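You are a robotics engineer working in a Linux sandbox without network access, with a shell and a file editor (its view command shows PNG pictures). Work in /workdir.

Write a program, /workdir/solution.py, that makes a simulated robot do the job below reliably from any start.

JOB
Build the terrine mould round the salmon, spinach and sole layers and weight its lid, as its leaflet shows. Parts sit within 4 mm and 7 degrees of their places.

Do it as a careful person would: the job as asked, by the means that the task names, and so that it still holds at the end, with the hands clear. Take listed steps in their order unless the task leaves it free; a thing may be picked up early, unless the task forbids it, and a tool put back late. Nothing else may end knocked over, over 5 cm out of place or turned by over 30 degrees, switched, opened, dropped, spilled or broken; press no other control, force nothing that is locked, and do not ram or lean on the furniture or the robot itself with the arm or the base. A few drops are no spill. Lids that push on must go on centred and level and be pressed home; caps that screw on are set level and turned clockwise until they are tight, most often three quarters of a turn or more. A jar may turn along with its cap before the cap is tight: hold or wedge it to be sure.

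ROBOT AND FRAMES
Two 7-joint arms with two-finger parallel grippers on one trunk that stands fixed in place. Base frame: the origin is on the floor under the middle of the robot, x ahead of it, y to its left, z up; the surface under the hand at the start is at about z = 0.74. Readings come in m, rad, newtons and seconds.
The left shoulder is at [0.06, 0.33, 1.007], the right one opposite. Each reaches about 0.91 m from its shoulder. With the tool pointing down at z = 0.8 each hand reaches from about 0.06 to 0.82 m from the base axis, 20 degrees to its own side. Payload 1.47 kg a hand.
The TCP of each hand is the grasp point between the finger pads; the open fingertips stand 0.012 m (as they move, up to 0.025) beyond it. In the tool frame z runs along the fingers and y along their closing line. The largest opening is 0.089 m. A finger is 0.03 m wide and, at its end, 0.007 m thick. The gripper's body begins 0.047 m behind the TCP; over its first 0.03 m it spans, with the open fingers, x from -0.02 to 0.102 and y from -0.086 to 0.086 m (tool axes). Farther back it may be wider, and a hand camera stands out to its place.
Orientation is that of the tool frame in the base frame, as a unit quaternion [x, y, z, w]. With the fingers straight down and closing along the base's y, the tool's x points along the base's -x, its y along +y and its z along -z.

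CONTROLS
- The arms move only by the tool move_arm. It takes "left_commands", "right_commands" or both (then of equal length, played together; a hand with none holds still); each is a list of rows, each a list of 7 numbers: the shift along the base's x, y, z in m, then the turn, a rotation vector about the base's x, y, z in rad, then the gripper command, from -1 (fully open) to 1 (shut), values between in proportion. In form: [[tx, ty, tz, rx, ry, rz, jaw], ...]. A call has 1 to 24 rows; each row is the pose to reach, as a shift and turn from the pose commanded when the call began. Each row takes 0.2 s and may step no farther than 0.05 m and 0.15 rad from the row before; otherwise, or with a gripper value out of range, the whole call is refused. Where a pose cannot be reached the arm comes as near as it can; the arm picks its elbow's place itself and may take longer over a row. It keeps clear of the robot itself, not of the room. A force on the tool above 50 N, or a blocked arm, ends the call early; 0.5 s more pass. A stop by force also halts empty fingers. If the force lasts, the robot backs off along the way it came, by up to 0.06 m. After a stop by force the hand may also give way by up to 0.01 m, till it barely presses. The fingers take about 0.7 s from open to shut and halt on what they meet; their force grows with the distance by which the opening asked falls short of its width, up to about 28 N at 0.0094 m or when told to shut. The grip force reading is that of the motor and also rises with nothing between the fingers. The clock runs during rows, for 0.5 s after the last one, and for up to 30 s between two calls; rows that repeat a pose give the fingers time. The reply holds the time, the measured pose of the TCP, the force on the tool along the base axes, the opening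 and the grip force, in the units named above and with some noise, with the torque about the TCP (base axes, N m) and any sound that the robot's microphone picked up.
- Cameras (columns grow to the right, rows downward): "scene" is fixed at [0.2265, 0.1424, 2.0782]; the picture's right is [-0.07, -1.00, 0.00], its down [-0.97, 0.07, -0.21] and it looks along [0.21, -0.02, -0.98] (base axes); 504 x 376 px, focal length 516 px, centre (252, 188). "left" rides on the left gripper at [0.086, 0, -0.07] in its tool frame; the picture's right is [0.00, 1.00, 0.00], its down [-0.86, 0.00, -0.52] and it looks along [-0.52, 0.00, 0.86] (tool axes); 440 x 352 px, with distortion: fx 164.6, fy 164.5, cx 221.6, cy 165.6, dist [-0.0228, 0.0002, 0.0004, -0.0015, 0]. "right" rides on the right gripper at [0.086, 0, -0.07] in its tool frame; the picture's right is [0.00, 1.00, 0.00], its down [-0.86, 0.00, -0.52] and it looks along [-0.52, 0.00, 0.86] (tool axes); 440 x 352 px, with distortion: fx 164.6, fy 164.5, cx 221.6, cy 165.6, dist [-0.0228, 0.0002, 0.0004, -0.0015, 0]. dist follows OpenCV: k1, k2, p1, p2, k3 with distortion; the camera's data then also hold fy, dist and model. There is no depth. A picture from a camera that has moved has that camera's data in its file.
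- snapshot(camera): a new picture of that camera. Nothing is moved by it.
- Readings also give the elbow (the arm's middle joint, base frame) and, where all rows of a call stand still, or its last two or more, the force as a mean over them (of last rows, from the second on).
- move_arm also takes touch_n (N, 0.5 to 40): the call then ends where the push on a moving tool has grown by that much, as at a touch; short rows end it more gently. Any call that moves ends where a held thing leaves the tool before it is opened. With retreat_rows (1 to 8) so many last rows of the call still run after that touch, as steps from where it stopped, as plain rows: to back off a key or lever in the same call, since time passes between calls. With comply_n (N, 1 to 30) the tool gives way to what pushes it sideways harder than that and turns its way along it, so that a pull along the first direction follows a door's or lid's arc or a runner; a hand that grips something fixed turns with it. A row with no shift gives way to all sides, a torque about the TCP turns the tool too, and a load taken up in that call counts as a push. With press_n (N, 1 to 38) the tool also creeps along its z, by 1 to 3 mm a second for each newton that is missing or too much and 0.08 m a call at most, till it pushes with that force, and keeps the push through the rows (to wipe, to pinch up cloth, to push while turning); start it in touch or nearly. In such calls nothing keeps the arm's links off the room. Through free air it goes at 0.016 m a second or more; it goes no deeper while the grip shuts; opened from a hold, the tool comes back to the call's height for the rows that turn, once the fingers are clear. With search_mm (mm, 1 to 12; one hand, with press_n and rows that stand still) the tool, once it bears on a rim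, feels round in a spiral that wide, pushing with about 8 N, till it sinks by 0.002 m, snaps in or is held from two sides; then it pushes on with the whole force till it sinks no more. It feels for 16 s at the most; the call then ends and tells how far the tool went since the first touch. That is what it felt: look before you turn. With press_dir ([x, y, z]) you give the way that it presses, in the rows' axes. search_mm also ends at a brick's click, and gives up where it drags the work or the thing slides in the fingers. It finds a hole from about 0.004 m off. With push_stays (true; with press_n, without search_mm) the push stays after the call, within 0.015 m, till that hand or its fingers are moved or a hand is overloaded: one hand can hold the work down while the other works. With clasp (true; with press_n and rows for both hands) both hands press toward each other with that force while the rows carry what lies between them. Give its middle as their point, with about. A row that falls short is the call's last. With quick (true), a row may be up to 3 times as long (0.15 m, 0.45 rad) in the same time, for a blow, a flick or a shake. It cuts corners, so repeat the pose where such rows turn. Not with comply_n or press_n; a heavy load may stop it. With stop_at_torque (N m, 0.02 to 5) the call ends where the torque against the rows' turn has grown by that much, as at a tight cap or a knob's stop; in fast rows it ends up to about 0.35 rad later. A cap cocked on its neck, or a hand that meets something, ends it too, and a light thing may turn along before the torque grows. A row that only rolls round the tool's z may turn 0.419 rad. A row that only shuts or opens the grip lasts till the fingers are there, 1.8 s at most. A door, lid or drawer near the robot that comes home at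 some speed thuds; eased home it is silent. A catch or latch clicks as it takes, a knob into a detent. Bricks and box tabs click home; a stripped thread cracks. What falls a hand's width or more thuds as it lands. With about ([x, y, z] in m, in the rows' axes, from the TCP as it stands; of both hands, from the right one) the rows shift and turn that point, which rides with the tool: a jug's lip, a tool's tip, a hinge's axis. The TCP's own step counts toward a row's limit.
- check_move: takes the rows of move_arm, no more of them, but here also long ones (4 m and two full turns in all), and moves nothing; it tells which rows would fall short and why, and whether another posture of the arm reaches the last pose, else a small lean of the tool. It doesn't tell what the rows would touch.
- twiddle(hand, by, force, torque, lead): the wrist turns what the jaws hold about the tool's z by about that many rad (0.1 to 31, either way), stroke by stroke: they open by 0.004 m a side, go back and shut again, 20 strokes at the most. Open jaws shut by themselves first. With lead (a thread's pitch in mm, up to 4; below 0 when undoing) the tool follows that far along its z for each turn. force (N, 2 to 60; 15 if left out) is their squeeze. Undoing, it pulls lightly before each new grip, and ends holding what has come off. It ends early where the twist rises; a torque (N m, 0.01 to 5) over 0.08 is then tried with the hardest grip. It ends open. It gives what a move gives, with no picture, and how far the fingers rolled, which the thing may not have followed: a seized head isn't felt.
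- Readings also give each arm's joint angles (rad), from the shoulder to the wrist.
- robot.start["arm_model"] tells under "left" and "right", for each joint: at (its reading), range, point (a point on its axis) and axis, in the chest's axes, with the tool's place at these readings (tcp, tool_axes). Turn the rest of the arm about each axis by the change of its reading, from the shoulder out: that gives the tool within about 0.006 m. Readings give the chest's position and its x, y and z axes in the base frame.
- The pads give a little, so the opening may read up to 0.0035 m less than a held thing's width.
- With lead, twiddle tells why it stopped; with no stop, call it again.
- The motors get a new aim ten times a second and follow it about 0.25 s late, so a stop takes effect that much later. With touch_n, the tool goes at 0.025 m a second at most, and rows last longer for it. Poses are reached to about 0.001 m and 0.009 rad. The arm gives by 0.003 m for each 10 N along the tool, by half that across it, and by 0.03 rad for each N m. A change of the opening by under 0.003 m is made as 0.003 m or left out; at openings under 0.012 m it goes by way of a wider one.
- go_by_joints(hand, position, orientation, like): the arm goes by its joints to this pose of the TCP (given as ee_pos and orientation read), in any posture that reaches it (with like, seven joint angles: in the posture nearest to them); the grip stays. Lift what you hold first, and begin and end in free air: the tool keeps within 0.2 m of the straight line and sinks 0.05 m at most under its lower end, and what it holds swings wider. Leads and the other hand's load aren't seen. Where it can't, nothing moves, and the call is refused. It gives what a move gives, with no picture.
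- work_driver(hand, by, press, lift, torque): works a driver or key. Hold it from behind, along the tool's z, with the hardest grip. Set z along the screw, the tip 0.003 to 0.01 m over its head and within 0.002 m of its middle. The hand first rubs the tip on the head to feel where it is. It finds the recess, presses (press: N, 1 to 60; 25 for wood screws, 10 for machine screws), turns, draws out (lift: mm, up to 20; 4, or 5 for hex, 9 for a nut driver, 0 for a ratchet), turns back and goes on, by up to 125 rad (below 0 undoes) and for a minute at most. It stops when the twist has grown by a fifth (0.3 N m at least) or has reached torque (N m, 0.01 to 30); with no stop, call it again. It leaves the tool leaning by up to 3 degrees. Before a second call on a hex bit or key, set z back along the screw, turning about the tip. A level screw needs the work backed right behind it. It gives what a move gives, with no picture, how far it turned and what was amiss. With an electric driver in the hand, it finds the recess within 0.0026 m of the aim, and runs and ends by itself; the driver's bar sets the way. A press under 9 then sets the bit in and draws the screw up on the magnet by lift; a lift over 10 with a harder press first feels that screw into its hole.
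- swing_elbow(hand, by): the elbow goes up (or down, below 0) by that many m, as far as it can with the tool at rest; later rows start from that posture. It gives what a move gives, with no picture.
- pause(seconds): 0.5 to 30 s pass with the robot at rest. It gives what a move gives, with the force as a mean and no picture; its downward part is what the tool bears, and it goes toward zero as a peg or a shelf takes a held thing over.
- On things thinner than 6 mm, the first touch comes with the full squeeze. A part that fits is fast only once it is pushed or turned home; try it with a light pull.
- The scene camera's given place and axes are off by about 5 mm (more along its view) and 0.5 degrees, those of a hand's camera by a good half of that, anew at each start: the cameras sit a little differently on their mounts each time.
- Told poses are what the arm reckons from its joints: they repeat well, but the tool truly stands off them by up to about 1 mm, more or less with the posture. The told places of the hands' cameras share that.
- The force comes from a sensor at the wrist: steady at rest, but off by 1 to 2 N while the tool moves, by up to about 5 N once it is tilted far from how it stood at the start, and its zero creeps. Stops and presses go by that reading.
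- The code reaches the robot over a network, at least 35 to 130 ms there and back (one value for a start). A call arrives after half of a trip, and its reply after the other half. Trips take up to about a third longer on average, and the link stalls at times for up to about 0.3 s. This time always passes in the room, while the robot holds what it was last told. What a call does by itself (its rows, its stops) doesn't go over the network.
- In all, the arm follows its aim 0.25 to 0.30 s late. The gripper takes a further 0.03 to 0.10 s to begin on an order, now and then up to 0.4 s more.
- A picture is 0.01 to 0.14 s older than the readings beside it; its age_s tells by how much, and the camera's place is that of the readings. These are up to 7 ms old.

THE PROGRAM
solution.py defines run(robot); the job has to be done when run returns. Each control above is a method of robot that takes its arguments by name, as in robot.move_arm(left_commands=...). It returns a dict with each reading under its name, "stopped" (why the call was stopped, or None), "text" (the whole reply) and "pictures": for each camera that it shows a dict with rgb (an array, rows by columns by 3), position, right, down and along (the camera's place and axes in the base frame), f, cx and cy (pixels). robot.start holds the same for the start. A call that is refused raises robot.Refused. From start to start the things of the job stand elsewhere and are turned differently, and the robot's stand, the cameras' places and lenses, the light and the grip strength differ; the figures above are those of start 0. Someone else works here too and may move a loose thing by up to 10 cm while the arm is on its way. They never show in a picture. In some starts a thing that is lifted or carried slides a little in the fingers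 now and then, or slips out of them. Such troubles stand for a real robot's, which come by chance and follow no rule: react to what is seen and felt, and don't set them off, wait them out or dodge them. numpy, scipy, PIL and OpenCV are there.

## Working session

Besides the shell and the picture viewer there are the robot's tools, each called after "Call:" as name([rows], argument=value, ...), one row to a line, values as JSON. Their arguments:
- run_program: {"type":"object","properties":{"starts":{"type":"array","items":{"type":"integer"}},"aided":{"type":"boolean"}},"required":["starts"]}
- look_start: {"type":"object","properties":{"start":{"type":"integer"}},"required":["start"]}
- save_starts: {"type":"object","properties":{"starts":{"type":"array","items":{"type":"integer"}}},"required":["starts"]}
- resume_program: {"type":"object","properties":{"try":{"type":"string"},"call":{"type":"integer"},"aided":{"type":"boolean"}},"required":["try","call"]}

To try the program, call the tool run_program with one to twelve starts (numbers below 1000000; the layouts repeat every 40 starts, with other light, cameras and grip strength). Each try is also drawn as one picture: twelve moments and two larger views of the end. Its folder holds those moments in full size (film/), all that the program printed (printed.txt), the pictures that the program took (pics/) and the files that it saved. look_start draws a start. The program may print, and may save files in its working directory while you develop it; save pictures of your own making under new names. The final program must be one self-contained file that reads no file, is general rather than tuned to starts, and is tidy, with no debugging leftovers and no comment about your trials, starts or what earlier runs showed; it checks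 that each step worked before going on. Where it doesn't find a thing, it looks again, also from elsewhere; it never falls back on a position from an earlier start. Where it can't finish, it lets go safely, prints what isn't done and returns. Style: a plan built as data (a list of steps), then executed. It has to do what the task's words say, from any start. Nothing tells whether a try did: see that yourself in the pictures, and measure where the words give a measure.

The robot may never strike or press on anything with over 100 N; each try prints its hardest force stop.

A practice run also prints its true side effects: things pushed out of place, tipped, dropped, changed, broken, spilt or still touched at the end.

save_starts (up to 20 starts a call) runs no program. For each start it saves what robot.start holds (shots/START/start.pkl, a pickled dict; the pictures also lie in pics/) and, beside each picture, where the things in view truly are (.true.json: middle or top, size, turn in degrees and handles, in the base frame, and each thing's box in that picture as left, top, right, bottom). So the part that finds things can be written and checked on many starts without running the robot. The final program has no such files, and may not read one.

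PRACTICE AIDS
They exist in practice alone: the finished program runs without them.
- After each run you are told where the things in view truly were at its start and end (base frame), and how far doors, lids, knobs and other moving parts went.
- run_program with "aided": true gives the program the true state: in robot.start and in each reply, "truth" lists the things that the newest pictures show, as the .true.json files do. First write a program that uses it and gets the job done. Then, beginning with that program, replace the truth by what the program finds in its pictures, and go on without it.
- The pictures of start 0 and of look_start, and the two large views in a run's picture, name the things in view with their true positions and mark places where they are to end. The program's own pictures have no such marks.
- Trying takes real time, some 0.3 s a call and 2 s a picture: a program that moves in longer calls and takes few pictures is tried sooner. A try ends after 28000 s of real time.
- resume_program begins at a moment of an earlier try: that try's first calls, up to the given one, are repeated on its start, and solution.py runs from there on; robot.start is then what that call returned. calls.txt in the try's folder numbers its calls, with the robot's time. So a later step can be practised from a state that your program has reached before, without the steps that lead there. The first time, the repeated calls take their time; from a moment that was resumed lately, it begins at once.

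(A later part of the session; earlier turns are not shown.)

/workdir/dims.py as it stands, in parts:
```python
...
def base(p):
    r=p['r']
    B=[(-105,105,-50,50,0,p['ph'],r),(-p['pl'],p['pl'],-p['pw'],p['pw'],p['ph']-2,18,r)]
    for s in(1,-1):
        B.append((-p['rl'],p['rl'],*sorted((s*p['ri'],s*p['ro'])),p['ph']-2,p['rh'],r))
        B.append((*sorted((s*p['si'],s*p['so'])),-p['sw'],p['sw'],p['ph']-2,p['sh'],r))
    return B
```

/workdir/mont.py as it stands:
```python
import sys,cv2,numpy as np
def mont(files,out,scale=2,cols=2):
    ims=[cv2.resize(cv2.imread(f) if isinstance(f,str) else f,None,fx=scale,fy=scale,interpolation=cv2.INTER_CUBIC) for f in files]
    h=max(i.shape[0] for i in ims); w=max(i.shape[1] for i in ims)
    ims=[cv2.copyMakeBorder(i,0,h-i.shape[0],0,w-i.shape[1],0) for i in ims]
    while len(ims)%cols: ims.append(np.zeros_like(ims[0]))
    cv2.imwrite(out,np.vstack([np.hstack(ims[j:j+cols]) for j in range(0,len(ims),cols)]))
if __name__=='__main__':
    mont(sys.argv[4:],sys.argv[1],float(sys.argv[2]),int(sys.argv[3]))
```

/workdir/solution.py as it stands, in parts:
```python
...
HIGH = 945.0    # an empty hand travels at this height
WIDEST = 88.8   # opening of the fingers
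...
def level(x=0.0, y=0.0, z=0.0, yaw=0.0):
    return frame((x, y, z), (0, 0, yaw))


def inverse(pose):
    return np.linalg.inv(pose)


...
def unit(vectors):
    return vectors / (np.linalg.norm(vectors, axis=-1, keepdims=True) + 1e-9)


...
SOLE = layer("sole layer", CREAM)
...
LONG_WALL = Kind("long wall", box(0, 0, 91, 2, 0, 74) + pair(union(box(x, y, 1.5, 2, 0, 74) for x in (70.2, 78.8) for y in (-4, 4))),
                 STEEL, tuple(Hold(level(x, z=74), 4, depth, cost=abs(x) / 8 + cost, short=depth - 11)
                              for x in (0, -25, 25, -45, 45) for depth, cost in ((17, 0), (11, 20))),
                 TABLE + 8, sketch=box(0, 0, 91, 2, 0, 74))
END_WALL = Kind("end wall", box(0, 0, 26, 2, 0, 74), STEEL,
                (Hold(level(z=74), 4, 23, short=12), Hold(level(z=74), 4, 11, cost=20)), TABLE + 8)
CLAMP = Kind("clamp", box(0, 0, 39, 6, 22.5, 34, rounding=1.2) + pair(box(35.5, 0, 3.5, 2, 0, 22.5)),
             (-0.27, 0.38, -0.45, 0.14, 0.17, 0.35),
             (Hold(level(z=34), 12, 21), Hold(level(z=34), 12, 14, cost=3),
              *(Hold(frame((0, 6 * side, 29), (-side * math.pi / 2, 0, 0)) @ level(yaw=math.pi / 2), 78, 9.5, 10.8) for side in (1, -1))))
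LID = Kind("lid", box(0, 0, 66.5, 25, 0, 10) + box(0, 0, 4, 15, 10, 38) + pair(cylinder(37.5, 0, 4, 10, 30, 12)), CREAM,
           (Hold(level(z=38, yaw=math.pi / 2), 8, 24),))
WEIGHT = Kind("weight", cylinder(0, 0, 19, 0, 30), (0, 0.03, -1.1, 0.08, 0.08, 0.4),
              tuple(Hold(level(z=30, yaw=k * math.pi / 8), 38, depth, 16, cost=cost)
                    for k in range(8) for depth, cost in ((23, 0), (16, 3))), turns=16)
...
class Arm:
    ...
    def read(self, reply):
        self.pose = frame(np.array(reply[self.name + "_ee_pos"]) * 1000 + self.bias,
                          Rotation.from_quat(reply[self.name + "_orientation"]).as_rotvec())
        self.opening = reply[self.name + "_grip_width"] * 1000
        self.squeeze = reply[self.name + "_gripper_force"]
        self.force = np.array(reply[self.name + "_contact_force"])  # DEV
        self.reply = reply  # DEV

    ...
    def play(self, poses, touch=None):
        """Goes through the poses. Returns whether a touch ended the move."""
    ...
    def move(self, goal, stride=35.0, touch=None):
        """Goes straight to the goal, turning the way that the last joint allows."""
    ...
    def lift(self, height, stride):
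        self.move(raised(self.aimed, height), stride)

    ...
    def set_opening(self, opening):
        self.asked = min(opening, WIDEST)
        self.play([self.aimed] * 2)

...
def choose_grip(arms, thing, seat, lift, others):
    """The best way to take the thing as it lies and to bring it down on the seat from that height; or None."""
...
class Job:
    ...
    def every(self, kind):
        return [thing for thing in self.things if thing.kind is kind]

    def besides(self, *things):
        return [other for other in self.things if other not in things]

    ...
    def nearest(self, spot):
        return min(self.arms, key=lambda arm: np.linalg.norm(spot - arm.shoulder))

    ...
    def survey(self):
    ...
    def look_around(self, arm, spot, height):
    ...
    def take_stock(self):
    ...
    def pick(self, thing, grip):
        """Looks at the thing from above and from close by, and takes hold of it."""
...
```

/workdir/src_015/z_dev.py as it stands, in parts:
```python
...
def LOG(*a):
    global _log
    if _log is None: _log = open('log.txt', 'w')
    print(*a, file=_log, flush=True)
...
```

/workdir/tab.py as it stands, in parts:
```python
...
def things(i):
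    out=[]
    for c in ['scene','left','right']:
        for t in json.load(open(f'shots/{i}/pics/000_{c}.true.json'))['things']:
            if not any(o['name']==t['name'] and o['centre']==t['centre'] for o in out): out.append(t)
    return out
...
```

```bash
cd /workdir && cat src/f_job.py
```

```text
# ---------------------------------------------------------------- the job

COUNTER = (240, 880, -460, 500)
SURVEY = ((380, 220, 0.5, 0.0), (550, 200, 0.5, 0.0), (660, 150, math.pi, 0.4))   # x, y to the arm's side, roll, lean
NUDGES = ((0, 0), (0, 0), (0.7, 0), (-0.7, 0), (0, 0.7), (0, -0.7), (1.5, 0), (-1.5, 0), (0, 1.4), (0, -1.4))


def half_turns(pose):
    return round(heading(pose) / math.pi) * math.pi


def square(centre, half):
    return centre[0] - half, centre[0] + half, centre[1] - half, centre[1] + half


def resting_spread(thing, shift):
    """How far a thing may be from where it was seen. A clamp, or a thing that was let go, may rest askew on something."""
    kind = thing.kind
    height, tilt = (2.5, 0.06) if kind is CLAMP else (1.0, 0.03) if thing.handled else (0.4, 0.003)
    return shift, shift, height, tilt, tilt, 1e-4 if kind is WEIGHT else shift / np.ptp(kind.shape.places[:, 0]) * 2


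def rests(thing):
    """The ways in which the thing may lie, as poses at the origin."""
    heights = {thing.kind.foot}
    if thing.handled:
        heights |= {TABLE} | {TABLE + step.places[0][2, 3] for step in PLAN if step.kind is thing.kind}
    on_side = [level(z=TABLE + 6) @ frame(turn=(SQUARE, 0, 0)) @ level(z=-17)] if thing.kind is CLAMP else []
    return [level(z=height) for height in heights] + on_side


def misfit(thing, seat):
    """How far the thing is from the seat: along the seat's x, y and z, and its turn."""
    error = inverse(seat) @ thing.pose
    yaw = 0.0 if thing.kind is WEIGHT else wrapped(heading(error), math.pi)
    return np.array([*error[:3, 3], math.hypot(yaw, math.acos(min(error[2, 2], 1)))])


class Job:
    def __init__(self, robot):
        self.arms = [Arm(robot, name) for name in ("left", "right")]
        self.things = []
        self.base = None

    def every(self, kind):
        return [thing for thing in self.things if thing.kind is kind]

    def besides(self, *things):
        return [other for other in self.things if other not in things]

    def screen(self, *things):
        """What may hide these things."""
        return union(other.shape for other in self.besides(*things) if other.kind not in (RACK, TRAY))

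    def built(self):
        return [thing for thing in self.things if thing.place is not None]

    def mould(self):
        return union(thing.shape for thing in self.built())

    def nearest(self, spot):
        return min(self.arms, key=lambda arm: np.linalg.norm(spot - arm.shoulder))

    def use(self, arm):
        for other in self.arms:
            if other is not arm:
                other.park()

    # ------------------------------------------------------------ finding things

    def survey(self):
        views = []
        for arm in self.arms:
            self.use(arm)
            for x, y, roll, lean in SURVEY:
                arm.travel(arm.over(x, y * arm.side, 985, roll, lean))
                views.append(arm.look())
        return views

    def look_around(self, arm, spot, height):
        self.use(arm)
        arm.set_opening(WIDEST)
        views = []
        for roll in (0.6, 2.4, 4.2):
            pose = arm.over(*spot[:2], height, roll) @ level(-20, 45)
            pose = level(*unit(arm.wrist(pose)[:2]) * min(arm.slack(pose) - 35, 0)) @ pose
            (arm.move if views else arm.travel)(pose)
            views.append(arm.look())
        return views

    def locate(self, thing, views, area):
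        """Sets the thing's pose to the best match in the area. Returns how good that is."""
        kind, screen, matches = thing.kind, self.screen(thing), [(0.0, thing.pose)]
        for rest in rests(thing):
            for score, pose in itertools.islice(search(kind, rest, views, area, screen), 3):
                if kind.holds and score > matches[0][0]:
                    pose, share = fit(kind.shape, pose, views, screen, resting_spread(thing, 3))
                    LOG('  candidate', kind.name, pose[:3, 3], round(score, 2), round(share, 2))  # DEV
                    score *= share
                matches.append((score, pose))
                matches.sort(key=lambda match: -match[0])
        score, thing.pose = matches[0]
        LOG('locate', kind.name, thing.pose[:3, 3], round(np.degrees(heading(thing.pose))), round(score, 2))  # DEV
        return score

    def calibrate(self, arm, survey):
        """Corrects where the camera sits on the hand, from pictures of the base."""
        views = self.look_around(arm, self.base.pose[:3, 3], 885) + [view for view in survey if view.arm is arm]
        arm.mount = CAMERA_MOUNT
        self.base.pose, share = fit(BASE.shape, self.base.pose, views, Shape(), (5, 5, 0.3, 0.002, 0.002, 0.04),
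                                    mount_spread=(2.5, 2.5, 4, 0.005, 0.005, 0.005))
        LOG('calibrate', arm.name, self.base.pose[:3, 3], round(share, 2), (inverse(CAMERA_MOUNT) @ arm.mount)[:3, 3], turn_of(inverse(CAMERA_MOUNT) @ arm.mount) * 1e3)  # DEV
        return share > 0.45

    def take_stock(self):
        self.base = Thing(BASE, level(z=TABLE), level())
        self.things = [self.base]
        for _ in range(3):
            views = self.survey()
            self.locate(self.base, views, COUNTER)
            if all(self.calibrate(arm, views) for arm in self.arms[::-1]):
                break
        else:
            raise Trouble("the base was not found")
        for kind in (TRAY, SALMON, SPINACH, SOLE, RACK, CLAMP, CLAMP, WEIGHT, WEIGHT, LID):
            thing = Thing(kind, level(z=TABLE))
            area = square(self.every(TRAY)[0].pose[:2, 3], 110) if kind in LAYERS else COUNTER
            self.locate(thing, views, area)
            self.things.append(thing)
            if kind is RACK:
                self.things += [Thing(wall, thing.pose @ slot) for wall, slot in RACK_SLOTS]

    def find_again(self, thing, widely):
        """Looks round the place where the thing was last known and, if need be, over the whole counter."""
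        spot = thing.pose[:3, 3]
        if widely or self.locate(thing, self.look_around(self.nearest(spot), spot, HIGH), square(spot, 140)) < 0.1:
            if self.locate(thing, self.survey(), COUNTER) < 0.06:
                raise Trouble(f"the {thing.kind.name} was not found")

    def find_mould(self):
        """Makes sure where the base stands, with all that is built on it."""
        spot = self.base.pose[:3, 3]
        views = self.look_around(self.nearest(spot), spot, HIGH)
        with contextlib.suppress(Trouble):
            return self.sight_mould(views, 3)
        kind = Kind("mould", self.mould().at(inverse(self.base.pose)), ANY_COLOUR)
        for _, pose in itertools.islice(search(kind, level(z=TABLE), views, square(spot, 140), Shape()), 4):
            with contextlib.suppress(Trouble):
                return self.sight_mould(views, 3, pose @ level(yaw=half_turns(inverse(pose) @ self.base.pose)))
        raise Trouble("the mould was not found")

    def sight(self, thing, views, shift):
        """Corrects a loose thing's pose from near pictures, of which the last has to show it."""
        kind, screen = thing.kind, self.screen(thing)
        pose, _ = fit(kind.shape, thing.pose, views, screen, resting_spread(thing, shift))
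        _, share = fit(kind.shape, pose, views[-1:], screen, resting_spread(thing, 0.3))
        LOG('sight', kind.name, pose[:3, 3], pose[:3, 3] - thing.pose[:3, 3], turn_of(pose @ inverse(thing.pose)) * 1e3, round(share, 2))  # DEV
        if share < 0.5:
            raise Trouble(f"the {kind.name} is not where it was")
        thing.pose = pose

    def sight_mould(self, views, shift, guess=None):
        """Corrects the pose of the base with all that is built on it."""
        before = self.base.pose
        guess = level(*before[:2, 3], TABLE, heading(before)) if guess is None else guess
        pose, share = fit(self.mould().at(inverse(before)), guess, views, self.screen(*self.built()),
                          (shift, shift, 0.6, 0.002, 0.002, shift / 150))
        LOG('mould', pose[:3, 3], (inverse(before) @ pose)[:3, 3], turn_of(inverse(before) @ pose) * 1e3, round(share, 2))  # DEV
        if share < 0.4:
            raise Trouble("the mould is not where it was")
        for thing in self.built():
            thing.pose = pose @ inverse(before) @ thing.pose

    def sight_load(self, thing, grip, view):
        """Where the thing is, which may have slid down in the fingers. Returns by how much."""
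        shape, pose = thing.kind.held or thing.kind.shape, view.tool @ inverse(grip.tool)
        drops = np.arange(-3, grip.hold.depth, 0.5)
        scores = slide_scores(shape, pose, view, self.screen(thing), drops)
        slide = drops[np.argmax(scores + 0.06 * (abs(drops) < 1))]
        LOG('load', thing.kind.name, slide, '%.2f/%.2f' % (scores.max(), scores[abs(drops - slide) > 2.5].max()))  # DEV
        slide = slide if slide > 1.2 else 0.0
        thing.pose = raised(pose, -slide)
        return slide

    # ------------------------------------------------------------ handling things

    def choose(self, step):
        """The next part of the step, its place and its grip, such that the other part can follow."""
        loose = [thing for thing in self.every(step.kind) if thing.place is None]
        free = [place for place in step.places if not any(thing.place is place for thing in self.things)]
        lift = max(step.entries, default=0) + 14
        moves = list(itertools.product(loose, free))
        astray = [(thing, place) for thing, place in moves if np.linalg.norm(misfit(thing, self.base.pose @ place)[:2]) < 20]
        plans = [astray[:1]] if astray else [zip(loose, places) for places in itertools.permutations(free)]
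        plans = [[(thing, place, choose_grip(self.arms, thing, self.base.pose @ place, lift, self.besides(thing)))
                  for thing, place in plan] for plan in plans]
        plan = min(plans, key=lambda moves: sum(grip.cost if grip else 1e3 for _, _, grip in moves))
        thing, place, grip = min(plan, key=lambda move: move[2].cost if move[2] else 1e3)
        if grip is None:
            raise Defeat(f"no grip takes the {step.kind.name} to its place")
        LOG('\nCHOOSE', thing.kind.name, thing.pose[:3, 3], place[:3, 3], grip.arm.name, 'cost %.1f' % grip.cost, 'tilt %.0f' % np.degrees(np.arcsin((thing.pose @ grip.tool)[2, 0])), 'depth', grip.hold.depth)  # DEV
        return thing, place, grip

    def clear_height(self, load, start, goal, ignored=()):
        """How high the TCP has to be for the load, given in the tool frame, to pass over what lies between two poses."""
        way = np.linspace(start[:2, 3], goal[:2, 3], 20)
        places = union(other.shape for other in self.besides(*ignored)).places
        passed = np.linalg.norm(places[:, None, :2] - way, axis=2).min(1) < 125
        hang = max((pose[2, 3] - apply(pose, load.places)[:, 2]).max() for pose in (start, goal))
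        return places[passed, 2].max(initial=TABLE) + hang + 24

    def pick(self, thing, grip):
        """Looks at the thing from above and from close by, and takes hold of it."""
        arm, hold = grip.arm, grip.hold
        self.use(arm)
        arm.set_opening(hold.width + hold.room)
        tool = thing.pose @ grip.tool
        aside = (thing.pose - tool @ CAMERA_MOUNT)[:2, 3]
        overhead = level(*unit(aside) * np.clip(np.linalg.norm(aside) - 30, 0, 60)) @ tool
        overhead = arm.across(thing.pose, tool[2, 3]) if thing.kind in LAYERS else overhead
        height = max(self.clear_height(hand(arm.asked), tool, overhead) - tool[2, 3], 60)
        arm.travel(arm.within_reach(raised(overhead, height)))
        views = [arm.look()]
        self.sight(thing, views, 4)
        arm.move(raised(thing.pose @ grip.tool, height))
        arm.move(raised(thing.pose @ grip.tool, hold.depth + 6), 15)
        self.sight(thing, views + [arm.look()], 0.6)
        if arm.move(raised(thing.pose @ grip.tool, 3), 3, touch=3) or arm.move(thing.pose @ grip.tool, 1.5, touch=3):
            raise Trouble(f"the fingers met something beside the {thing.kind.name}")
        arm.set_opening(hold.squeeze)
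        thing.handled, grip.origin = True, arm.aimed
        self.check_hold(thing, grip)
        view = arm.look()
        slip = inverse(view.tool @ inverse(grip.tool) @ hold.face) @ thing.pose @ hold.face
        LOG('slip', slip[:3, 3], turn_of(slip) * 1e3, 'w %.1f/%.1f' % (arm.opening, arm.squeeze))  # DEV
        grip.tool = hold.face @ inverse(frame(slip[:3, 3] * (1, 0, 1), turn_of(slip) * (0, 1, 0))) @ inverse(hold.face) @ grip.tool

    def check_hold(self, thing, grip):
        if abs(grip.arm.opening - grip.hold.width + 0.8) > 2.5 or grip.arm.squeeze < 1.5:
            raise Trouble(f"the {thing.kind.name} is not in the fingers")

    def carry(self, thing, grip, goal):
        """Takes the thing over what is on its way, and down to the goal."""
        arm = grip.arm
        load = hand(arm.opening) + thing.kind.shape.at(inverse(grip.tool))
        height = max(self.clear_height(load, arm.pose, goal, [thing]), goal[2, 3], arm.pose[2, 3] + 25)
        arm.lift(20, 7)
        self.check_hold(thing, grip)
        arm.rise(height)
        arm.move(raised(goal, height - goal[2, 3]), 30)
        if height > goal[2, 3] + 2:
            arm.move(goal, 15)
        self.check_hold(thing, grip)

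    def aim(self, thing, grip, step, place, shift):
        """From one picture of both: the seat on the mould, and how far the held thing has slid."""
        view = grip.arm.look()
        slide = self.sight_load(thing, grip, view)
        self.sight_mould([view], shift)
        mouth, strays = np.array([0, 0, max(step.entries, default=0.0)]), []
        for guide in self.every(step.guides):
            guide.pose, share = fit(guide.kind.shape, guide.pose, [view], self.screen(guide), (0.5, 0.5, 0.2, 0.002, 0.002, 0.003))
            flip = level(yaw=half_turns(inverse(self.base.pose @ guide.place) @ guide.pose))
            strays.append(apply(guide.pose @ flip @ inverse(guide.place) @ place, mouth) - apply(self.base.pose @ place, mouth))
            LOG('guide', misfit(guide, self.base.pose @ guide.place) * (1, 1, 1, 1e3), round(share, 2))  # DEV
        stray = np.mean(strays, axis=0)[:2] if strays else (0, 0)
        base = level(*self.base.pose[:3, 3], heading(self.base.pose))
        return level(*stray) @ base @ place, slide

    def insert(self, thing, grip, step, place):
        """Brings the held thing down through each narrow opening till it stands on its seat."""
        arm, entries = grip.arm, step.entries or (0,)

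        def lower(height, stride, offset, touch=2.5):
            touched = arm.move(seat @ raised(offset, height + slide) @ grip.flip @ grip.tool, stride, touch)
            self.check_hold(thing, grip)
            return touched

        def reached():
            return (inverse(seat) @ arm.pose @ inverse(grip.tool))[2, 3] - slide

        self.carry(thing, grip, raised(self.base.pose @ place @ grip.flip @ grip.tool, entries[0] + 24))
        seat, slide = self.aim(thing, grip, step, place, 3)
        for entry, following in zip(entries, entries[1:] + (None,)):
            for nudge in NUDGES:
                offset = level(*nudge) @ (step.sidle[0] if following else level())
                lower(entry + 6, 4, offset)
                seat, slide = self.aim(thing, grip, step, place, 1)
                touched = lower(entry + 3, 1.5, offset)
                touched = touched or entry and lower(entry - 3.5, 0.7, offset)
                touched = touched or following and lower(following + 6, 3, offset)
                LOG('entry', entry, nudge, touched, 'height %.1f' % reached())  # DEV
                if not touched or not entry or reached() < 2:
                    break
                arm.lift(5, 2.5)
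            else:
                raise Trouble(f"the {thing.kind.name} does not go in")
            if following and step.sidle[1:]:
                seat, slide = self.aim(thing, grip, step, place, 1)
                for offset in step.sidle[1:]:
                    lower(following + 6, 0.7, offset, touch=6)
        floor = max(grip.hold.short - slide, -3) if grip.hold.short else -3
        touched = touched or reached() > max(floor, 0) + 4 and lower(max(floor, 0) + 3, 3, offset, touch=4)
        touched = touched or lower(floor, 0.7, offset, touch=1.5)
        LOG('seat', touched, 'height %.1f' % reached())  # DEV
        thing.pose = raised(arm.pose @ inverse(grip.tool), -slide)

    def let_go(self, grip):
        grip.origin = None
        grip.arm.set_opening(max(grip.hold.width + 12, grip.arm.asked))
        grip.arm.lift(25, 8)
        grip.arm.lift(35, 20)

    def back_off(self, thing, grip):
        """Puts the thing back if it is still held, and takes the hand away."""
        if grip.origin is not None:
            with contextlib.suppress(Trouble):
                self.check_hold(thing, grip)
                self.carry(thing, grip, raised(grip.origin, 30))
                grip.arm.move(grip.origin, 1.5, touch=2.5)
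            thing.pose = grip.arm.pose @ inverse(grip.tool)
        self.let_go(grip)

    def measure(self, thing, place, views):
        """Sets the pose of a thing that was let go over its place. Returns the share of its edges that are seen."""
        kind, screen = thing.kind, self.screen(thing)
        pose, drops = level(*thing.pose[:2, 3], TABLE + place[2, 3], heading(thing.pose)), np.arange(-26, 1.0)
        scores = sum(slide_scores(kind.shape, pose, view, screen, drops) for view in views)
        spread = (1.5, 1.5, 0.6, 0.03 if kind is LONG_WALL else 0.006, 0.006, 1e-4 if kind is WEIGHT else 0.02)
        thing.pose, share = fit(kind.shape, raised(pose, -drops[np.argmax(scores + 0.1 * (drops > -2))]), views, screen, spread)
        LOG('INSPECT', thing.kind.name, round(share, 2), misfit(thing, self.base.pose @ place) * (1, 1, 1, 1e3), 'top %.1f' % apply(inverse(self.base.pose @ place) @ thing.pose, np.array([0, 0, 74]))[1] if kind is LONG_WALL else '', drops[scores.argmax()], '%.2f/%.2f' % (scores.max(), scores[abs(drops - drops[scores.argmax()]) > 2.5].max()))  # DEV
        return share

    def inspect(self, thing, arm, step, place):
        """Looks along and across the mould to see that the thing sits in its place, and its fellow still does."""
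        views = [arm.look()]
        height = max(self.clear_height(hand(arm.opening), arm.pose, arm.across(self.base.pose, HIGH)), TABLE + 130)
        arm.rise(height)
        arm.move(arm.across(self.base.pose, height))
        views.append(arm.look())
        self.sight_mould(views, 1)
        fellows = [(other, other.place) for other in self.every(LONG_WALL) if step.kind is LONG_WALL and other.place is not None]
        for other, place in [(thing, place)] + fellows:
            if self.measure(other, place, views) < 0.45:
                raise Trouble(f"the {other.kind.name} is not seen in its place")
            other.place = place if all(abs(misfit(other, self.base.pose @ place)) < step.tolerance) else None

    def do(self, step):
        """Takes each part of the step to its place. After trouble it looks afresh and tries again."""
        missing, doubts = None, 0
        for _ in range(10):
            grip = None
            try:
                if missing:
                    self.find_mould()
                    self.find_again(missing, widely=doubts % 3 == 0)
                    missing = None
                thing, place, grip = self.choose(step)
                self.pick(thing, grip)
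                self.insert(thing, grip, step, place)
                self.let_go(grip)
                self.inspect(thing, grip.arm, step, place)
            except Trouble as trouble:
                print("Once more:", trouble)
                LOG('TROUBLE', trouble)  # DEV
                doubts += 1
                if grip:
                    self.back_off(thing, grip)
                    missing = thing if thing.place is None else None
            if all(other.place is not None for other in self.every(step.kind)):
                return
        raise Defeat(f"the {step.kind.name} does not get to its place")


def run(robot):
    job, left = Job(robot), list(PLAN)
    try:
        job.take_stock()
        while left:
            job.do(left[0])
            del left[0]
        print("The mould is built.")
    except (Trouble, Defeat, robot.Refused) as reason:
        print(f"Stopped, as {reason}. Not done:", ", ".join(step.kind.name for step in left))
    for arm in job.arms:
        with contextlib.suppress(Trouble, robot.Refused):
            arm.park()
```

```bash
cd /workdir && cat dev.py lg.py ev.py t5.py ik.py; ls; ls tries 2>/dev/null | tail -30; nproc
```

```text
import glob,pickle,json,numpy as np,cv2,time,sys
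from mont import mont
for f in sorted(glob.glob('/workdir/src/[a-y]_*.py')): exec(compile(open(f).read(),f,'exec'))
LOG=lambda *a:None
np.set_printoptions(precision=2,suppress=True,linewidth=200)
class FakeArm:
    def __init__(s,name,mount=None):
        s.name=name; s.opening=9; s.offset=np.eye(4)
        s.told_mount=np.eye(4); s.told_mount[:3,:3]=np.array([[0,1,0],[-.8557,0,-.5175],[-.5175,0,.8557]]).T; s.told_mount[:3,3]=[86,.9,-70]
        if mount is not None: s.told_mount=mount
        s.mount=CAMERA_MOUNT.copy()
def tool_of(st,h):
    T=np.eye(4);T[:3,:3]=Rotation.from_quat(st[h+'_orientation']).as_matrix();T[:3,3]=np.array(st[h+'_ee_pos'])*1e3;return T
KN={'fillet tray':TRAY,'mould base':BASE,'draining rack':RACK,'salmon layer':SALMON,'spinach layer':SPINACH,'sole layer':SOLE,'long wall':LONG_WALL,'end wall':END_WALL,'wall clamp':CLAMP,'press lid':LID,'press weight':WEIGHT}
def true_pose(t):
    k=KN[t['name']]; return level(t['centre'][0]*1e3,t['centre'][1]*1e3,t['foot_top_z'][0]*1e3,np.radians(t['yaw']+(90 if k is CLAMP else 0)))
def load7(i):
    S,st,cams=pickle.load(open(f'/workdir/runs/007_start{i}/shots.pkl','rb'))
    arms={h:FakeArm(h,inverse(tool_of(st,h))@camera_pose(cams[h])) for h in('left','right')}
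    V=[];T=[]
    for tag,h,p,w,tr in S:
        arms[h].opening=w*1e3; v=View(p,arms[h]); v.tag=tag; V.append(v)
        for t in tr:
            if not any(o['name']==t['name'] and np.linalg.norm(np.subtract(o['centre'],t['centre']))<.005 for o in T): T.append(t)
    return arms,V,T
L7=[0,2,4,5,12,18,20,21,29,30,33,38]
def overlay(v,shapes,others=None,k=3,mask=True):
    im=v.image[:300,:,::-1].copy()
    if mask: im[v.clear[:300]==0]=im[v.clear[:300]==0]*.8+(0,40,0)
    im=cv2.resize(np.clip(im,0,255).astype(np.uint8),None,fx=k,fy=k,interpolation=cv2.INTER_CUBIC)
    for i,s in enumerate(shapes):
        oth=union(shapes[:i]+shapes[i+1:])
        P,_,_,_=v.profiles(s,oth,np.zeros(1))
        for u in v.project(P): cv2.circle(im,tuple(int(a) for a in ((u+.5)*k-.5).round()),1,[(0,0,255),(255,0,255),(255,255,0),(0,255,255)][i%4],-1)
    return im
def load_rec(d):
    vs,fs=pickle.load(open(f'/workdir/runs/{d}/rec.pkl','rb')); V=[]
    for v in vs:
        a=FakeArm(v['name']); a.opening=v['opening']; a.fix=CAMERA_MOUNT@inverse(v.get('told_mount',CAMERA_MOUNT)); a.mount=a.fix@v['mount']
        V.append(View(v['picture'],a))
    return V,fs
def fit_parts(V,f):
    sh=Shape(f['shape'][0],*[x.astype(float) for x in f['shape'][1:]]); vs=[V[i] for i in f['views']]
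    for v,(m,o) in zip(vs,f['arms']): v.arm.mount=v.arm.fix@m
    return sh,vs,Shape(f['others'])
def show_fit(V,f,k=3,start=False):
    sh,vs,oth=fit_parts(V,f); v=vs[0]
    im=cv2.resize(np.clip(v.image[:300,:,::-1],0,255).astype(np.uint8),None,fx=k,fy=k,interpolation=cv2.INTER_CUBIC)
    P,_,_,_=v.profiles(sh.at(f['pose'] if start else f['result'][0]),oth,np.zeros(1))
    for u in v.project(P): cv2.circle(im,tuple(int(a) for a in ((u+.5)*k-.5).round()),1,(0,0,255),-1)
    return im
def kind_of(sh):
    n=len(sh.solids); e=np.ptp(sh.places,axis=0)
    return {9:LONG_WALL,3:CLAMP,4:LID}.get(n) or (END_WALL if e[2]>70 else WEIGHT if e[2]>25 else SALMON)
import sys,re
# lg.py run pattern [from-regex [n]]
L=open(f'/workdir/runs/{sys.argv[1]}/log.txt').read().splitlines()
if len(sys.argv)>3:
    k=sys.argv[3].split('#'); m=[i for i,l in enumerate(L) if re.search(k[0],l)]; L=L[m[int(k[1]) if len(k)>1 else 0]:]
L=[re.sub(r'(?<=\d)\.(?=[ \]])','',re.sub(r' +',' ',l).replace('[ ','[').replace(' ]',']'))[:230] for l in L if re.search(sys.argv[2],l)]
print('\n'.join(L[:int(sys.argv[4]) if len(sys.argv)>4 else 120]))
import glob,re,sys
for f in sorted(sum((glob.glob(f'runs/{p}*/log.txt') for p in sys.argv[1:]),[])):
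    L=open(f).read().splitlines(); cur=''; since=[]; seen=False
    for l in L:
        l=re.sub(r' +',' ',l).replace('[ ','[').strip()
        if l.startswith('CHOOSE'): cur=l; since=[]; seen=False
        if l.startswith('slip'): since=[]; t0=tl
        if l.startswith('move'):
            tl=float(re.search(r' t ([\d.]+)',l).group(1)); since.append(l)
        if 'TROUBLE' in l and ('left the tool' in l or 'not in the fingers' in l):
            m=since[-1]
            g=[float(x) for x in re.search(r'\[(.*?)\]',m).group(1).split()]; e=[float(x) for x in re.search(r'err \[(.*?)\]',m).group(1).split()]
            print(f[5:-8],'OUT',' '.join(cur.split()[1:3]),'move#',len(since),'dt %.1f'%(tl-t0),'at',[round(a+b) for a,b in zip(g,e)],'from',re.search(r'\[(.*?)\]',cur).group(1),re.search(r'tilt \S+',cur).group(0),re.search(r'row \d+',l).group(0) if 'row' in l else '')
        if l.startswith('load') and not seen and '[' not in l:
            v=float(l.split()[-2]); sc=float(l.split()[-1].split('/')[0])
            if v>2.2 or v<-2.7: print(f[5:-8],'SLIDE',l,re.search(r'tilt \S+',cur).group(0)); seen=True
from dev import *
import tab
class R: pass
def mk(i):
    r=R(); r.start=pickle.load(open(f'shots/{i}/start.pkl','rb')); return [Arm(r,'left'),Arm(r,'right')]
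def layout(i):
    T=load7(i)[2] if i in L7 else tab.things(i)
    out=[]
    for t in T:
        if t['name'] in KN:
            p=true_pose(t)
            if t['tilt']>50: p=level(*p[:2,3],746,np.radians(-152+90))@frame(turn=(math.pi/2,0,0))@level(z=-17)
            if t['tilt']==6: p=raised(p,4)
            out.append(Thing(KN[t['name']],p))
    return out
if __name__=='__main__':
  for i in map(int,sys.argv[1:]):
    arms=mk(i); things=layout(i); base=[t for t in things if t.kind is BASE][0]; t0=time.time(); line=f'{i:2d} '
    for st in PLAN:
        ts=[t for t in things if t.kind is st.kind]
        if len(ts)<len(st.places): line+='? |'; continue
        res=[]
        for perm in itertools.permutations(st.places):
            gs=[choose_grip(arms,t,base.pose@p,max(st.entries,default=0)+14,[o for o in things if o is not t]) for t,p in zip(ts,perm)]
            res.append((sum(g.cost if g else 99 for g in gs),gs,perm))
        _,gs,perm=min(res,key=lambda r:r[0])
        for t,g,p in zip(ts,gs,perm):
            if g:
                tp=t.pose@g.tool; line+=f"{g.arm.name[0]}{np.degrees(np.arcsin(tp[2,0])):.0f}"+(f"o{g.hold.face[0,3]:.0f}" if g.hold.face[0,3] else '')+(f"({g.cost:.0f})" if g.cost>5 else '')+' '
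            else: line+='NONE '
            t.pose=base.pose@p
        line+='|'
    print(line.replace('-0 ','0 '),round(time.time()-t0),flush=True)
from dev import *
from scipy.optimize import least_squares
st=pickle.load(open('shots/0/start.pkl','rb')); M=st['arm_model']; chest=np.array(st['chest position'])*1e3
for m in (M['left'],M['right']): m['joints']=[dict(at=a,range=r,point=p,axis=x) for a,r,p,x in zip(m['at'],m['range'],m['point'],m['axis'])]
def fk(h,q,pts=False):
    m=M[h]; T=np.eye(4); P=[]
    for j,a in zip(m['joints'],q):
        p=np.array(j['point'])*1e3; P.append(apply(T,p)+chest)
        T=T@frame(p)@frame(turn=np.array(j['axis'])*(a-j['at']))@frame(-p)
    E=np.eye(4);E[:3,:3]=np.array(m['tool_axes']).T;E[:3,3]=np.array(m['tcp'])*1e3
    R=frame(chest)@T@E
    return (R,np.array(P)) if pts else R
def ik(h,G,q0):
    lo,hi=np.array([j['range'] for j in M[h]['joints']]).T
    def r(q):
        T=fk(h,q); return np.r_[T[:3,3]-G[:3,3],300*turn_of(T@inverse(G)),.5*(q-q0)]
    s=least_squares(r,np.clip(q0,lo+.01,hi-.01),bounds=(lo,hi)); return s.x,np.linalg.norm(s.fun[:6])
if __name__=='__main__':
    print(M['left'].keys()); print([j['range'] for j in M['left']['joints']],[j['range'] for j in M['right']['joints']])
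    print(fk('left',st['left_joint angles']))
    for h,s in (('left',1),('right',-1)):
        for k in range(4):
            G=level(430,0,980)@frame(turn=(s*SQUARE,0,0))@level(yaw=k*SQUARE)
            for q5 in (1.4,-1.4):
              for q7 in (-2,0,2):
                q,e=ik(h,G,np.array([0.2,-0.2,0,2,q5,1.2,q7]))
                if e<1: print(h,k,'cam',G[:3,0].round(),q,'elbow',fk(h,q,1)[1][3].round())
ba.pkl
ba.py
build.py
d1.py
d2.py
d3.py
dev.py
dims.py
ev.py
explore_lib.py
ik.py
lg.py
mont.py
o1
o2
par1.pkl
par2.pkl
pics
q1.py
q10.py
q2.py
q3.py
q4.py
q5.py
q6.py
q7.py
q8.py
q9.py
runs
s1.py
shots
solution.py
src
src_015
start0
t1.py
t2.py
t3.py
t4.py
t5.py
t6.py
t7.py
t8.py
tab.py
v
2
```

View /workdir/start0/pics/000_scene.png

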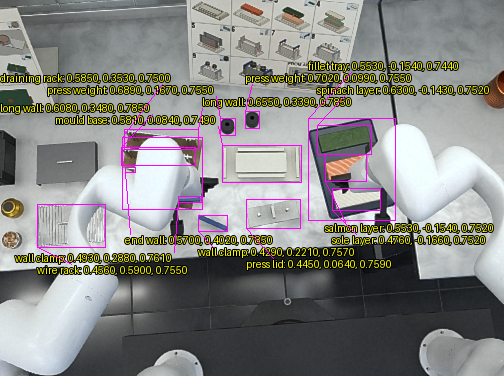

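```bash
cd /workdir && ls shots | wc -l; ls shots/3 shots/3/pics; cat mont.py; cat tab.py; python3 - <<'E'
import json,glob
d=json.load(open(glob.glob('shots/3/pics/*scene*.true.json')[0]))
T=d if isinstance(d,list) else d.get('things',d)
for t in T: print(t['name'], t.get('box'), t['centre'], t.get('size'))
E
```

```text
40
shots/3:
pics
start.pkl

shots/3/pics:
000_left.json
000_left.png
000_left.true.json
000_right.json
000_right.png
000_right.true.json
000_scene.json
000_scene.png
000_scene.true.json
import sys,cv2,numpy as np
def mont(files,out,scale=2,cols=2):
    ims=[cv2.resize(cv2.imread(f) if isinstance(f,str) else f,None,fx=scale,fy=scale,interpolation=cv2.INTER_CUBIC) for f in files]
    h=max(i.shape[0] for i in ims); w=max(i.shape[1] for i in ims)
    ims=[cv2.copyMakeBorder(i,0,h-i.shape[0],0,w-i.shape[1],0) for i in ims]
    while len(ims)%cols: ims.append(np.zeros_like(ims[0]))
    cv2.imwrite(out,np.vstack([np.hstack(ims[j:j+cols]) for j in range(0,len(ims),cols)]))
if __name__=='__main__':
    mont(sys.argv[4:],sys.argv[1],float(sys.argv[2]),int(sys.argv[3]))
import json,pickle,numpy as np
from collections import defaultdict
def things(i):
    out=[]
    for c in ['scene','left','right']:
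        for t in json.load(open(f'shots/{i}/pics/000_{c}.true.json'))['things']:
            if not any(o['name']==t['name'] and o['centre']==t['centre'] for o in out): out.append(t)
    return out
if __name__=='__main__':
    names=defaultdict(set)
    for i in range(40):
        T=things(i)
        d=pickle.load(open(f'shots/{i}/start.pkl','rb'))
        s=f'{i:2d} '
        for n in ['mould base','draining rack','fillet tray','press lid','wall clamp','press weight']:
            for t in T:
                if t['name']==n: s+=f"{n.split()[-1][:3]} {t['centre'][0]:.2f},{t['centre'][1]:.2f},{t['yaw']:.0f}"+(f"T{t['tilt']}" if t['tilt'] else '')+'|'
        print(s)
        for t in T: names[t['name']].add((tuple(t['size']),t['foot_top_z'][0]))
    for k,v in names.items(): print(k,v)
    for i in range(40):
        d=pickle.load(open(f'shots/{i}/start.pkl','rb'))
        p=d['pictures']
        print(i,d['left_ee_pos'],d['right_ee_pos'],p['scene']['position'],p['scene']['f'],p['scene']['rgb'].shape,p['left']['f'],p['left']['cx'],p['left']['cy'],p['right']['f'],p['left']['dist'][:2], d['chest position'])
mould base [182, 155, 269, 235] [0.538, 0.089, 0.749] [0.21, 0.1, 0.018]
long wall [120, 227, 189, 284] [0.52, 0.315, 0.785] [0.182, 0.012, 0.074]
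end wall [140, 275, 166, 294] [0.472, 0.36, 0.785] [0.052, 0.004, 0.074]
wall clamp [87, 181, 114, 210] [0.737, 0.327, 0.757] [0.012, 0.078, 0.034]
long wall [122, 212, 177, 265] [0.568, 0.315, 0.785] [0.182, 0.012, 0.074]
end wall [172, 248, 195, 269] [0.472, 0.27, 0.785] [0.052, 0.004, 0.074]
wall clamp [120, 296, 130, 332] [0.469, 0.452, 0.757] [0.012, 0.078, 0.034]
salmon layer [285, 129, 336, 171] [0.481, -0.156, 0.752] [0.136, 0.048, 0.017]
spinach layer [266, 108, 311, 149] [0.559, -0.161, 0.752] [0.136, 0.048, 0.017]
sole layer [305, 149, 356, 194] [0.403, -0.151, 0.752] [0.136, 0.048, 0.017]
press lid [230, 220, 265, 278] [0.397, 0.14, 0.759] [0.133, 0.05, 0.038]
press weight [215, 133, 230, 151] [0.65, 0.004, 0.755] [0.038, 0.038, 0.03]
press weight [240, 102, 254, 119] [0.676, -0.105, 0.755] [0.038, 0.038, 0.03]
fillet tray [256, 99, 366, 205] [0.481, -0.156, 0.744] [0.18, 0.25, 0.009]
draining rack [115, 211, 223, 326] [0.496, 0.315, 0.75] [0.2, 0.19, 0.02]
drip plate None [0.566, 0.595, 0.757] [0.153, 0.106, 0.034]
```

```bash
cd /workdir && python3 - <<'E'
from mont import *
ims=[cv2.imread(f'shots/{i}/pics/000_scene.png')[:300] for i in (1,3,7,8,13,17,22,26,31)]
mont(ims,'v/a.png',1.1,3)
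E
```

```text
(no output)
```

View /workdir/v/a.png

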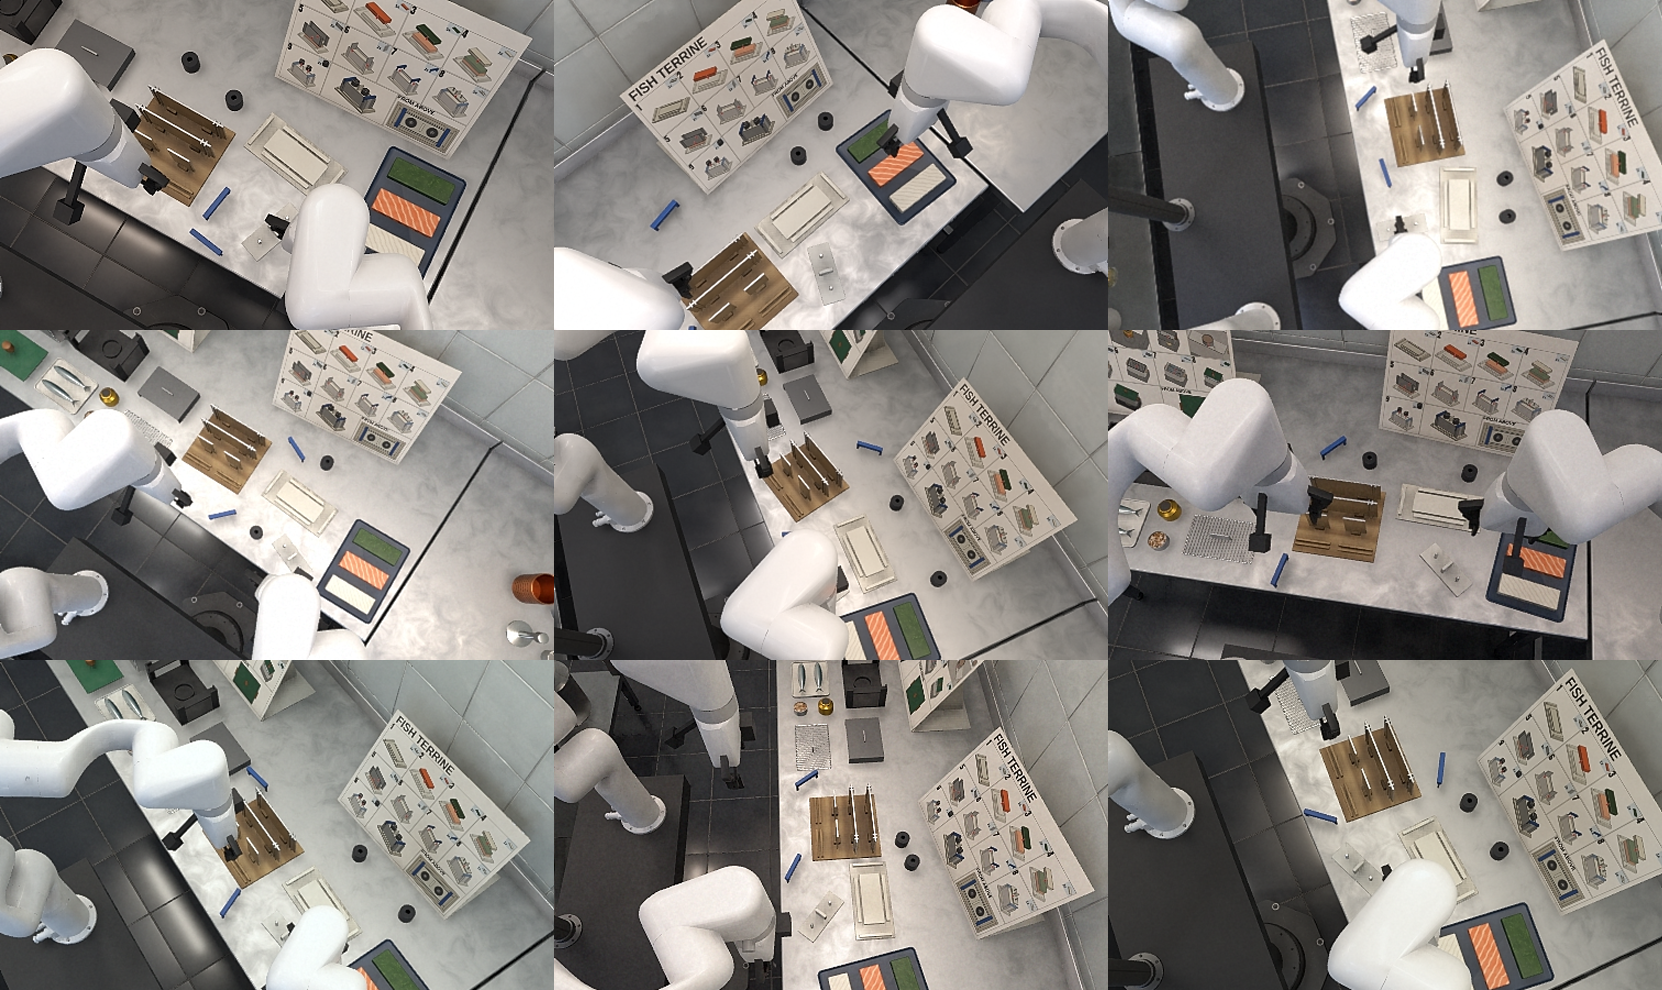

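```bash
cd /workdir && cp -r src src_016 && cat > build.py <<'E'
import glob,sys
final=sys.argv[1:]==['final']
s=''.join(open(f).read() for f in sorted(glob.glob('/workdir/src/[a-y]_*.py')))
if final: s=''.join(l for l in s.splitlines(True) if not l.rstrip().endswith('# DEV'))
else:
    for f in sys.argv[1:]: s+='\n'+open(f).read()
    s+=open('/workdir/src/z_dev.py').read()
compile(s,'solution.py','exec')
open('/workdir/solution.py','w').write(s); print(len(s.splitlines()),'lines')
E
cat > x_drops.py <<'E'
def run(robot):
    import pickle
    job = Job(robot); job.take_stock()
    rng = np.random.default_rng(int(abs(robot.start['left_ee_pos'][0]) * 1e5))
    truths = []
    snap = robot.snapshot
    class R:
        def __getattr__(s, n): return getattr(robot, n)
        def snapshot(s, **k):
            r = snap(**k); truths.append(r.get('truth')); return r
    for a in job.arms: a.robot = R()
    out = []
    todo = [job.every(LONG_WALL)[0], job.every(END_WALL)[0], job.every(END_WALL)[1], job.every(CLAMP)[0], job.every(WEIGHT)[0], job.every(LID)[0], job.every(SOLE)[0]]
    for thing in todo:
        try:
            grip = choose_grip(job.arms, thing, thing.pose, 20, job.besides(thing))
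            if grip is None: continue
            arm = grip.arm
            job.pick(thing, grip)
            h = rng.uniform(35, 120); share = max(rng.uniform(-.6, .8), 0) * (h > 90 or thing.kind not in (LONG_WALL, END_WALL) and h > 70)
            arm.lift(h, 15)
            d = (job.base.pose - arm.pose)[:2, 3] * share
            goal = level(*d) @ arm.aimed
            if share: arm.move(goal)
            way = level(*unit((job.base.pose - arm.pose)[:2, 3]) * rng.uniform(0, 6), rng.uniform(0, 8))
            arm.asked = min(arm.opening + 12, WIDEST)
            arm.play([way @ arm.aimed, way @ way @ arm.aimed, way @ way @ way @ arm.aimed, way @ way @ way @ arm.aimed])
            thing.pose = arm.pose @ inverse(grip.tool)
            arm.lift(40, 20)
            n = len(truths)
            job.look_around(job.nearest(thing.pose[:3, 3]), thing.pose[:3, 3], HIGH)
            out.append(dict(kind=thing.kind.name, index=job.things.index(thing), things=[(t.kind.name, t.pose) for t in job.things], views=list(range(len(_views) - 3, len(_views))), truth=truths[n:], h=h, share=share))
            job.things.remove(thing)
        except Trouble as t:
            LOG('TROUBLE', t); grip.arm.set_opening(60); grip.arm.lift(60, 20)
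    n = len(truths); job.survey()
    out.append(dict(kind=None, views=list(range(len(_views) - 6, len(_views))), truth=truths[n:]))
    pickle.dump(out, open('drops.pkl', 'wb'))
E
python3 build.py x_drops.py; python3 lg.py 016_start1 'CHOOSE|slip|move' 'CHOOSE long' 14;  python3 lg.py 016_start1 'CHOOSE|slip|move' 'CHOOSE end' 14
```

```text
1145 lines
CHOOSE long wall [544 127.4 748] [0 29.1 8] right cost 0.9 tilt 0 depth 17
 move r 2 [548.9 -101.8 870.4] err [0.1 -0 0.1] [1 2 0] F [0 0.3 -0.2] w 24.4/0.2 t 215.2 
 move r 4 [548.9 -101.8 944.9] err [0.3 -0.1 -0.1] [0 0 0] F [0 0.2 -0.1] w 24.4/0.2 t 216.6 
 move r 3 [542.5 71.2 889.5] err [-0.2 -0 0.1] [3 3 7] F [-0.2 0 -0.3] w 24.4/0.1 t 220.2 
 move r 3 [543.7 127.2 889.5] err [-0.8 -0 -0.7] [-4 -1 -5] F [-0.2 -0.1 -0.1] w 24.4/0.1 t 221.7 
 move r 4 [543.7 127.2 852.5] err [-0.5 -0 -0.3] [-1 -1 -5] F [-0.1 -0.4 -0.2] w 24.4/0.1 t 223.0 
 move r 8 [543.6 127.3 832.6] err [0.2 0.2 -0.6] [-1 -1 -5] F [-0.2 0.2 -0.2] w 24.4/0.0 t 225.6 
 move r 3 [543.6 127.3 829.6] err [0.2 0.5 -0.4] [-1 -1 -5] F [0 0 -0.3] w 24.4/0.1 t 226.7 
 move r 2 [543.6 127.3 829.6] err [0.1 0.5 -0.4] [-1 -1 1] F [-0.3 0.3 -0.3] w 4.0/21.6 t 227.9 
slip [0.3 0.1 0.2] [-0.3 1.8 -3.5] w 4.0/21.6
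 move r 4 [543.5 127.6 849.4] err [-0.2 -0.2 -0.3] [1 0 1] F [0 -0.1 -2.1] w 4.0/22.6 t 229.4 
 move r 5 [543.5 127.6 927.6] err [-0.1 -0.4 0.1] [1 0 1] F [0 0.1 -1.9] w 4.0/22.2 t 230.9 
 move r 20 [579.8 -42.3 927.5] err [0.1 -0 0.8] [-2 -3 -1] F [0.1 -0.2 -1.7] w 4.0/22.1 t 235.5 
 move r 9 [594.3 -110.3 927.4] err [-0.4 -0.2 0.4] [-4 1 0] F [0.1 0.1 -2.2] w 4.0/22.3 t 237.9 
CHOOSE end wall [497.2 173.6 748] [-74.5 0 8] right cost 0.9 tilt 0 depth 23
 move r 2 [549.3 -102.3 879.7] err [0.2 0.1 -0.1] [0 1 0] F [-0.2 0.1 -0.4] w 23.9/0.1 t 342.0 
 move r 4 [549.3 -102.3 945.1] err [0 0 0.8] [0 1 0] F [-0.2 0.2 -0.3] w 23.9/0.1 t 343.4 
 move r 3 [495.7 117.4 883.5] err [-0.7 -0 -0.3] [4 1 -3] F [0 0.1 -0.2] w 23.9/0.1 t 346.8 
 move r 3 [497.4 173.9 883.5] err [0.2 -0.5 -0.3] [-1 1 3] F [-0.1 0 -0.2] w 23.9/0.0 t 348.1 
 move r 4 [497.4 173.9 852.5] err [0.2 0.3 -0.2] [0 0 3] F [-0.1 0.1 0.1] w 23.9/0.1 t 349.5 
 move r 10 [497.1 173.7 826.6] err [0.4 -0.3 0.5] [0 0 1] F [0.3 0.3 0.2] w 23.9/0.0 t 352.3 
 move r 3 [497.1 173.7 823.6] err [0.7 -0.1 0.2] [3 0 1] F [0.2 0.5 -0.4] w 23.9/0.1 t 353.4 
 move r 2 [497.1 173.7 823.6] err [0.6 -0.1 0.2] [2 2 1] F [0.1 0.5 -0.5] w 4.0/21.6 t 354.8 
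slip [-0.1 -0.2 -0.3] [1.3 -0.8 -2.2] w 4.0/21.6
 move r 4 [497.2 173.7 843.8] err [-0.2 -0.6 -0.1] [0 -1 -1] F [-0.2 0 -0.6] w 4.0/21.6 t 356.3 
 move r 5 [497.2 173.7 922.6] err [-0.2 -0.7 0.4] [2 -1 -1] F [0.1 0.1 -0.6] w 4.0/21.7 t 357.9 
 move r 16 [608.8 -188.2 922.6] err [0 -0.6 -0.1] [-3 4 -1] F [-0.4 0.3 -0.5] w 4.0/21.3 t 361.6 
 move r 6 [609.5 -187.9 904.4] err [-0.1 -0.1 0.6] [2 -5 0] F [0.1 0.2 -0.5] w 4.0/21.8 t 364.1 
```

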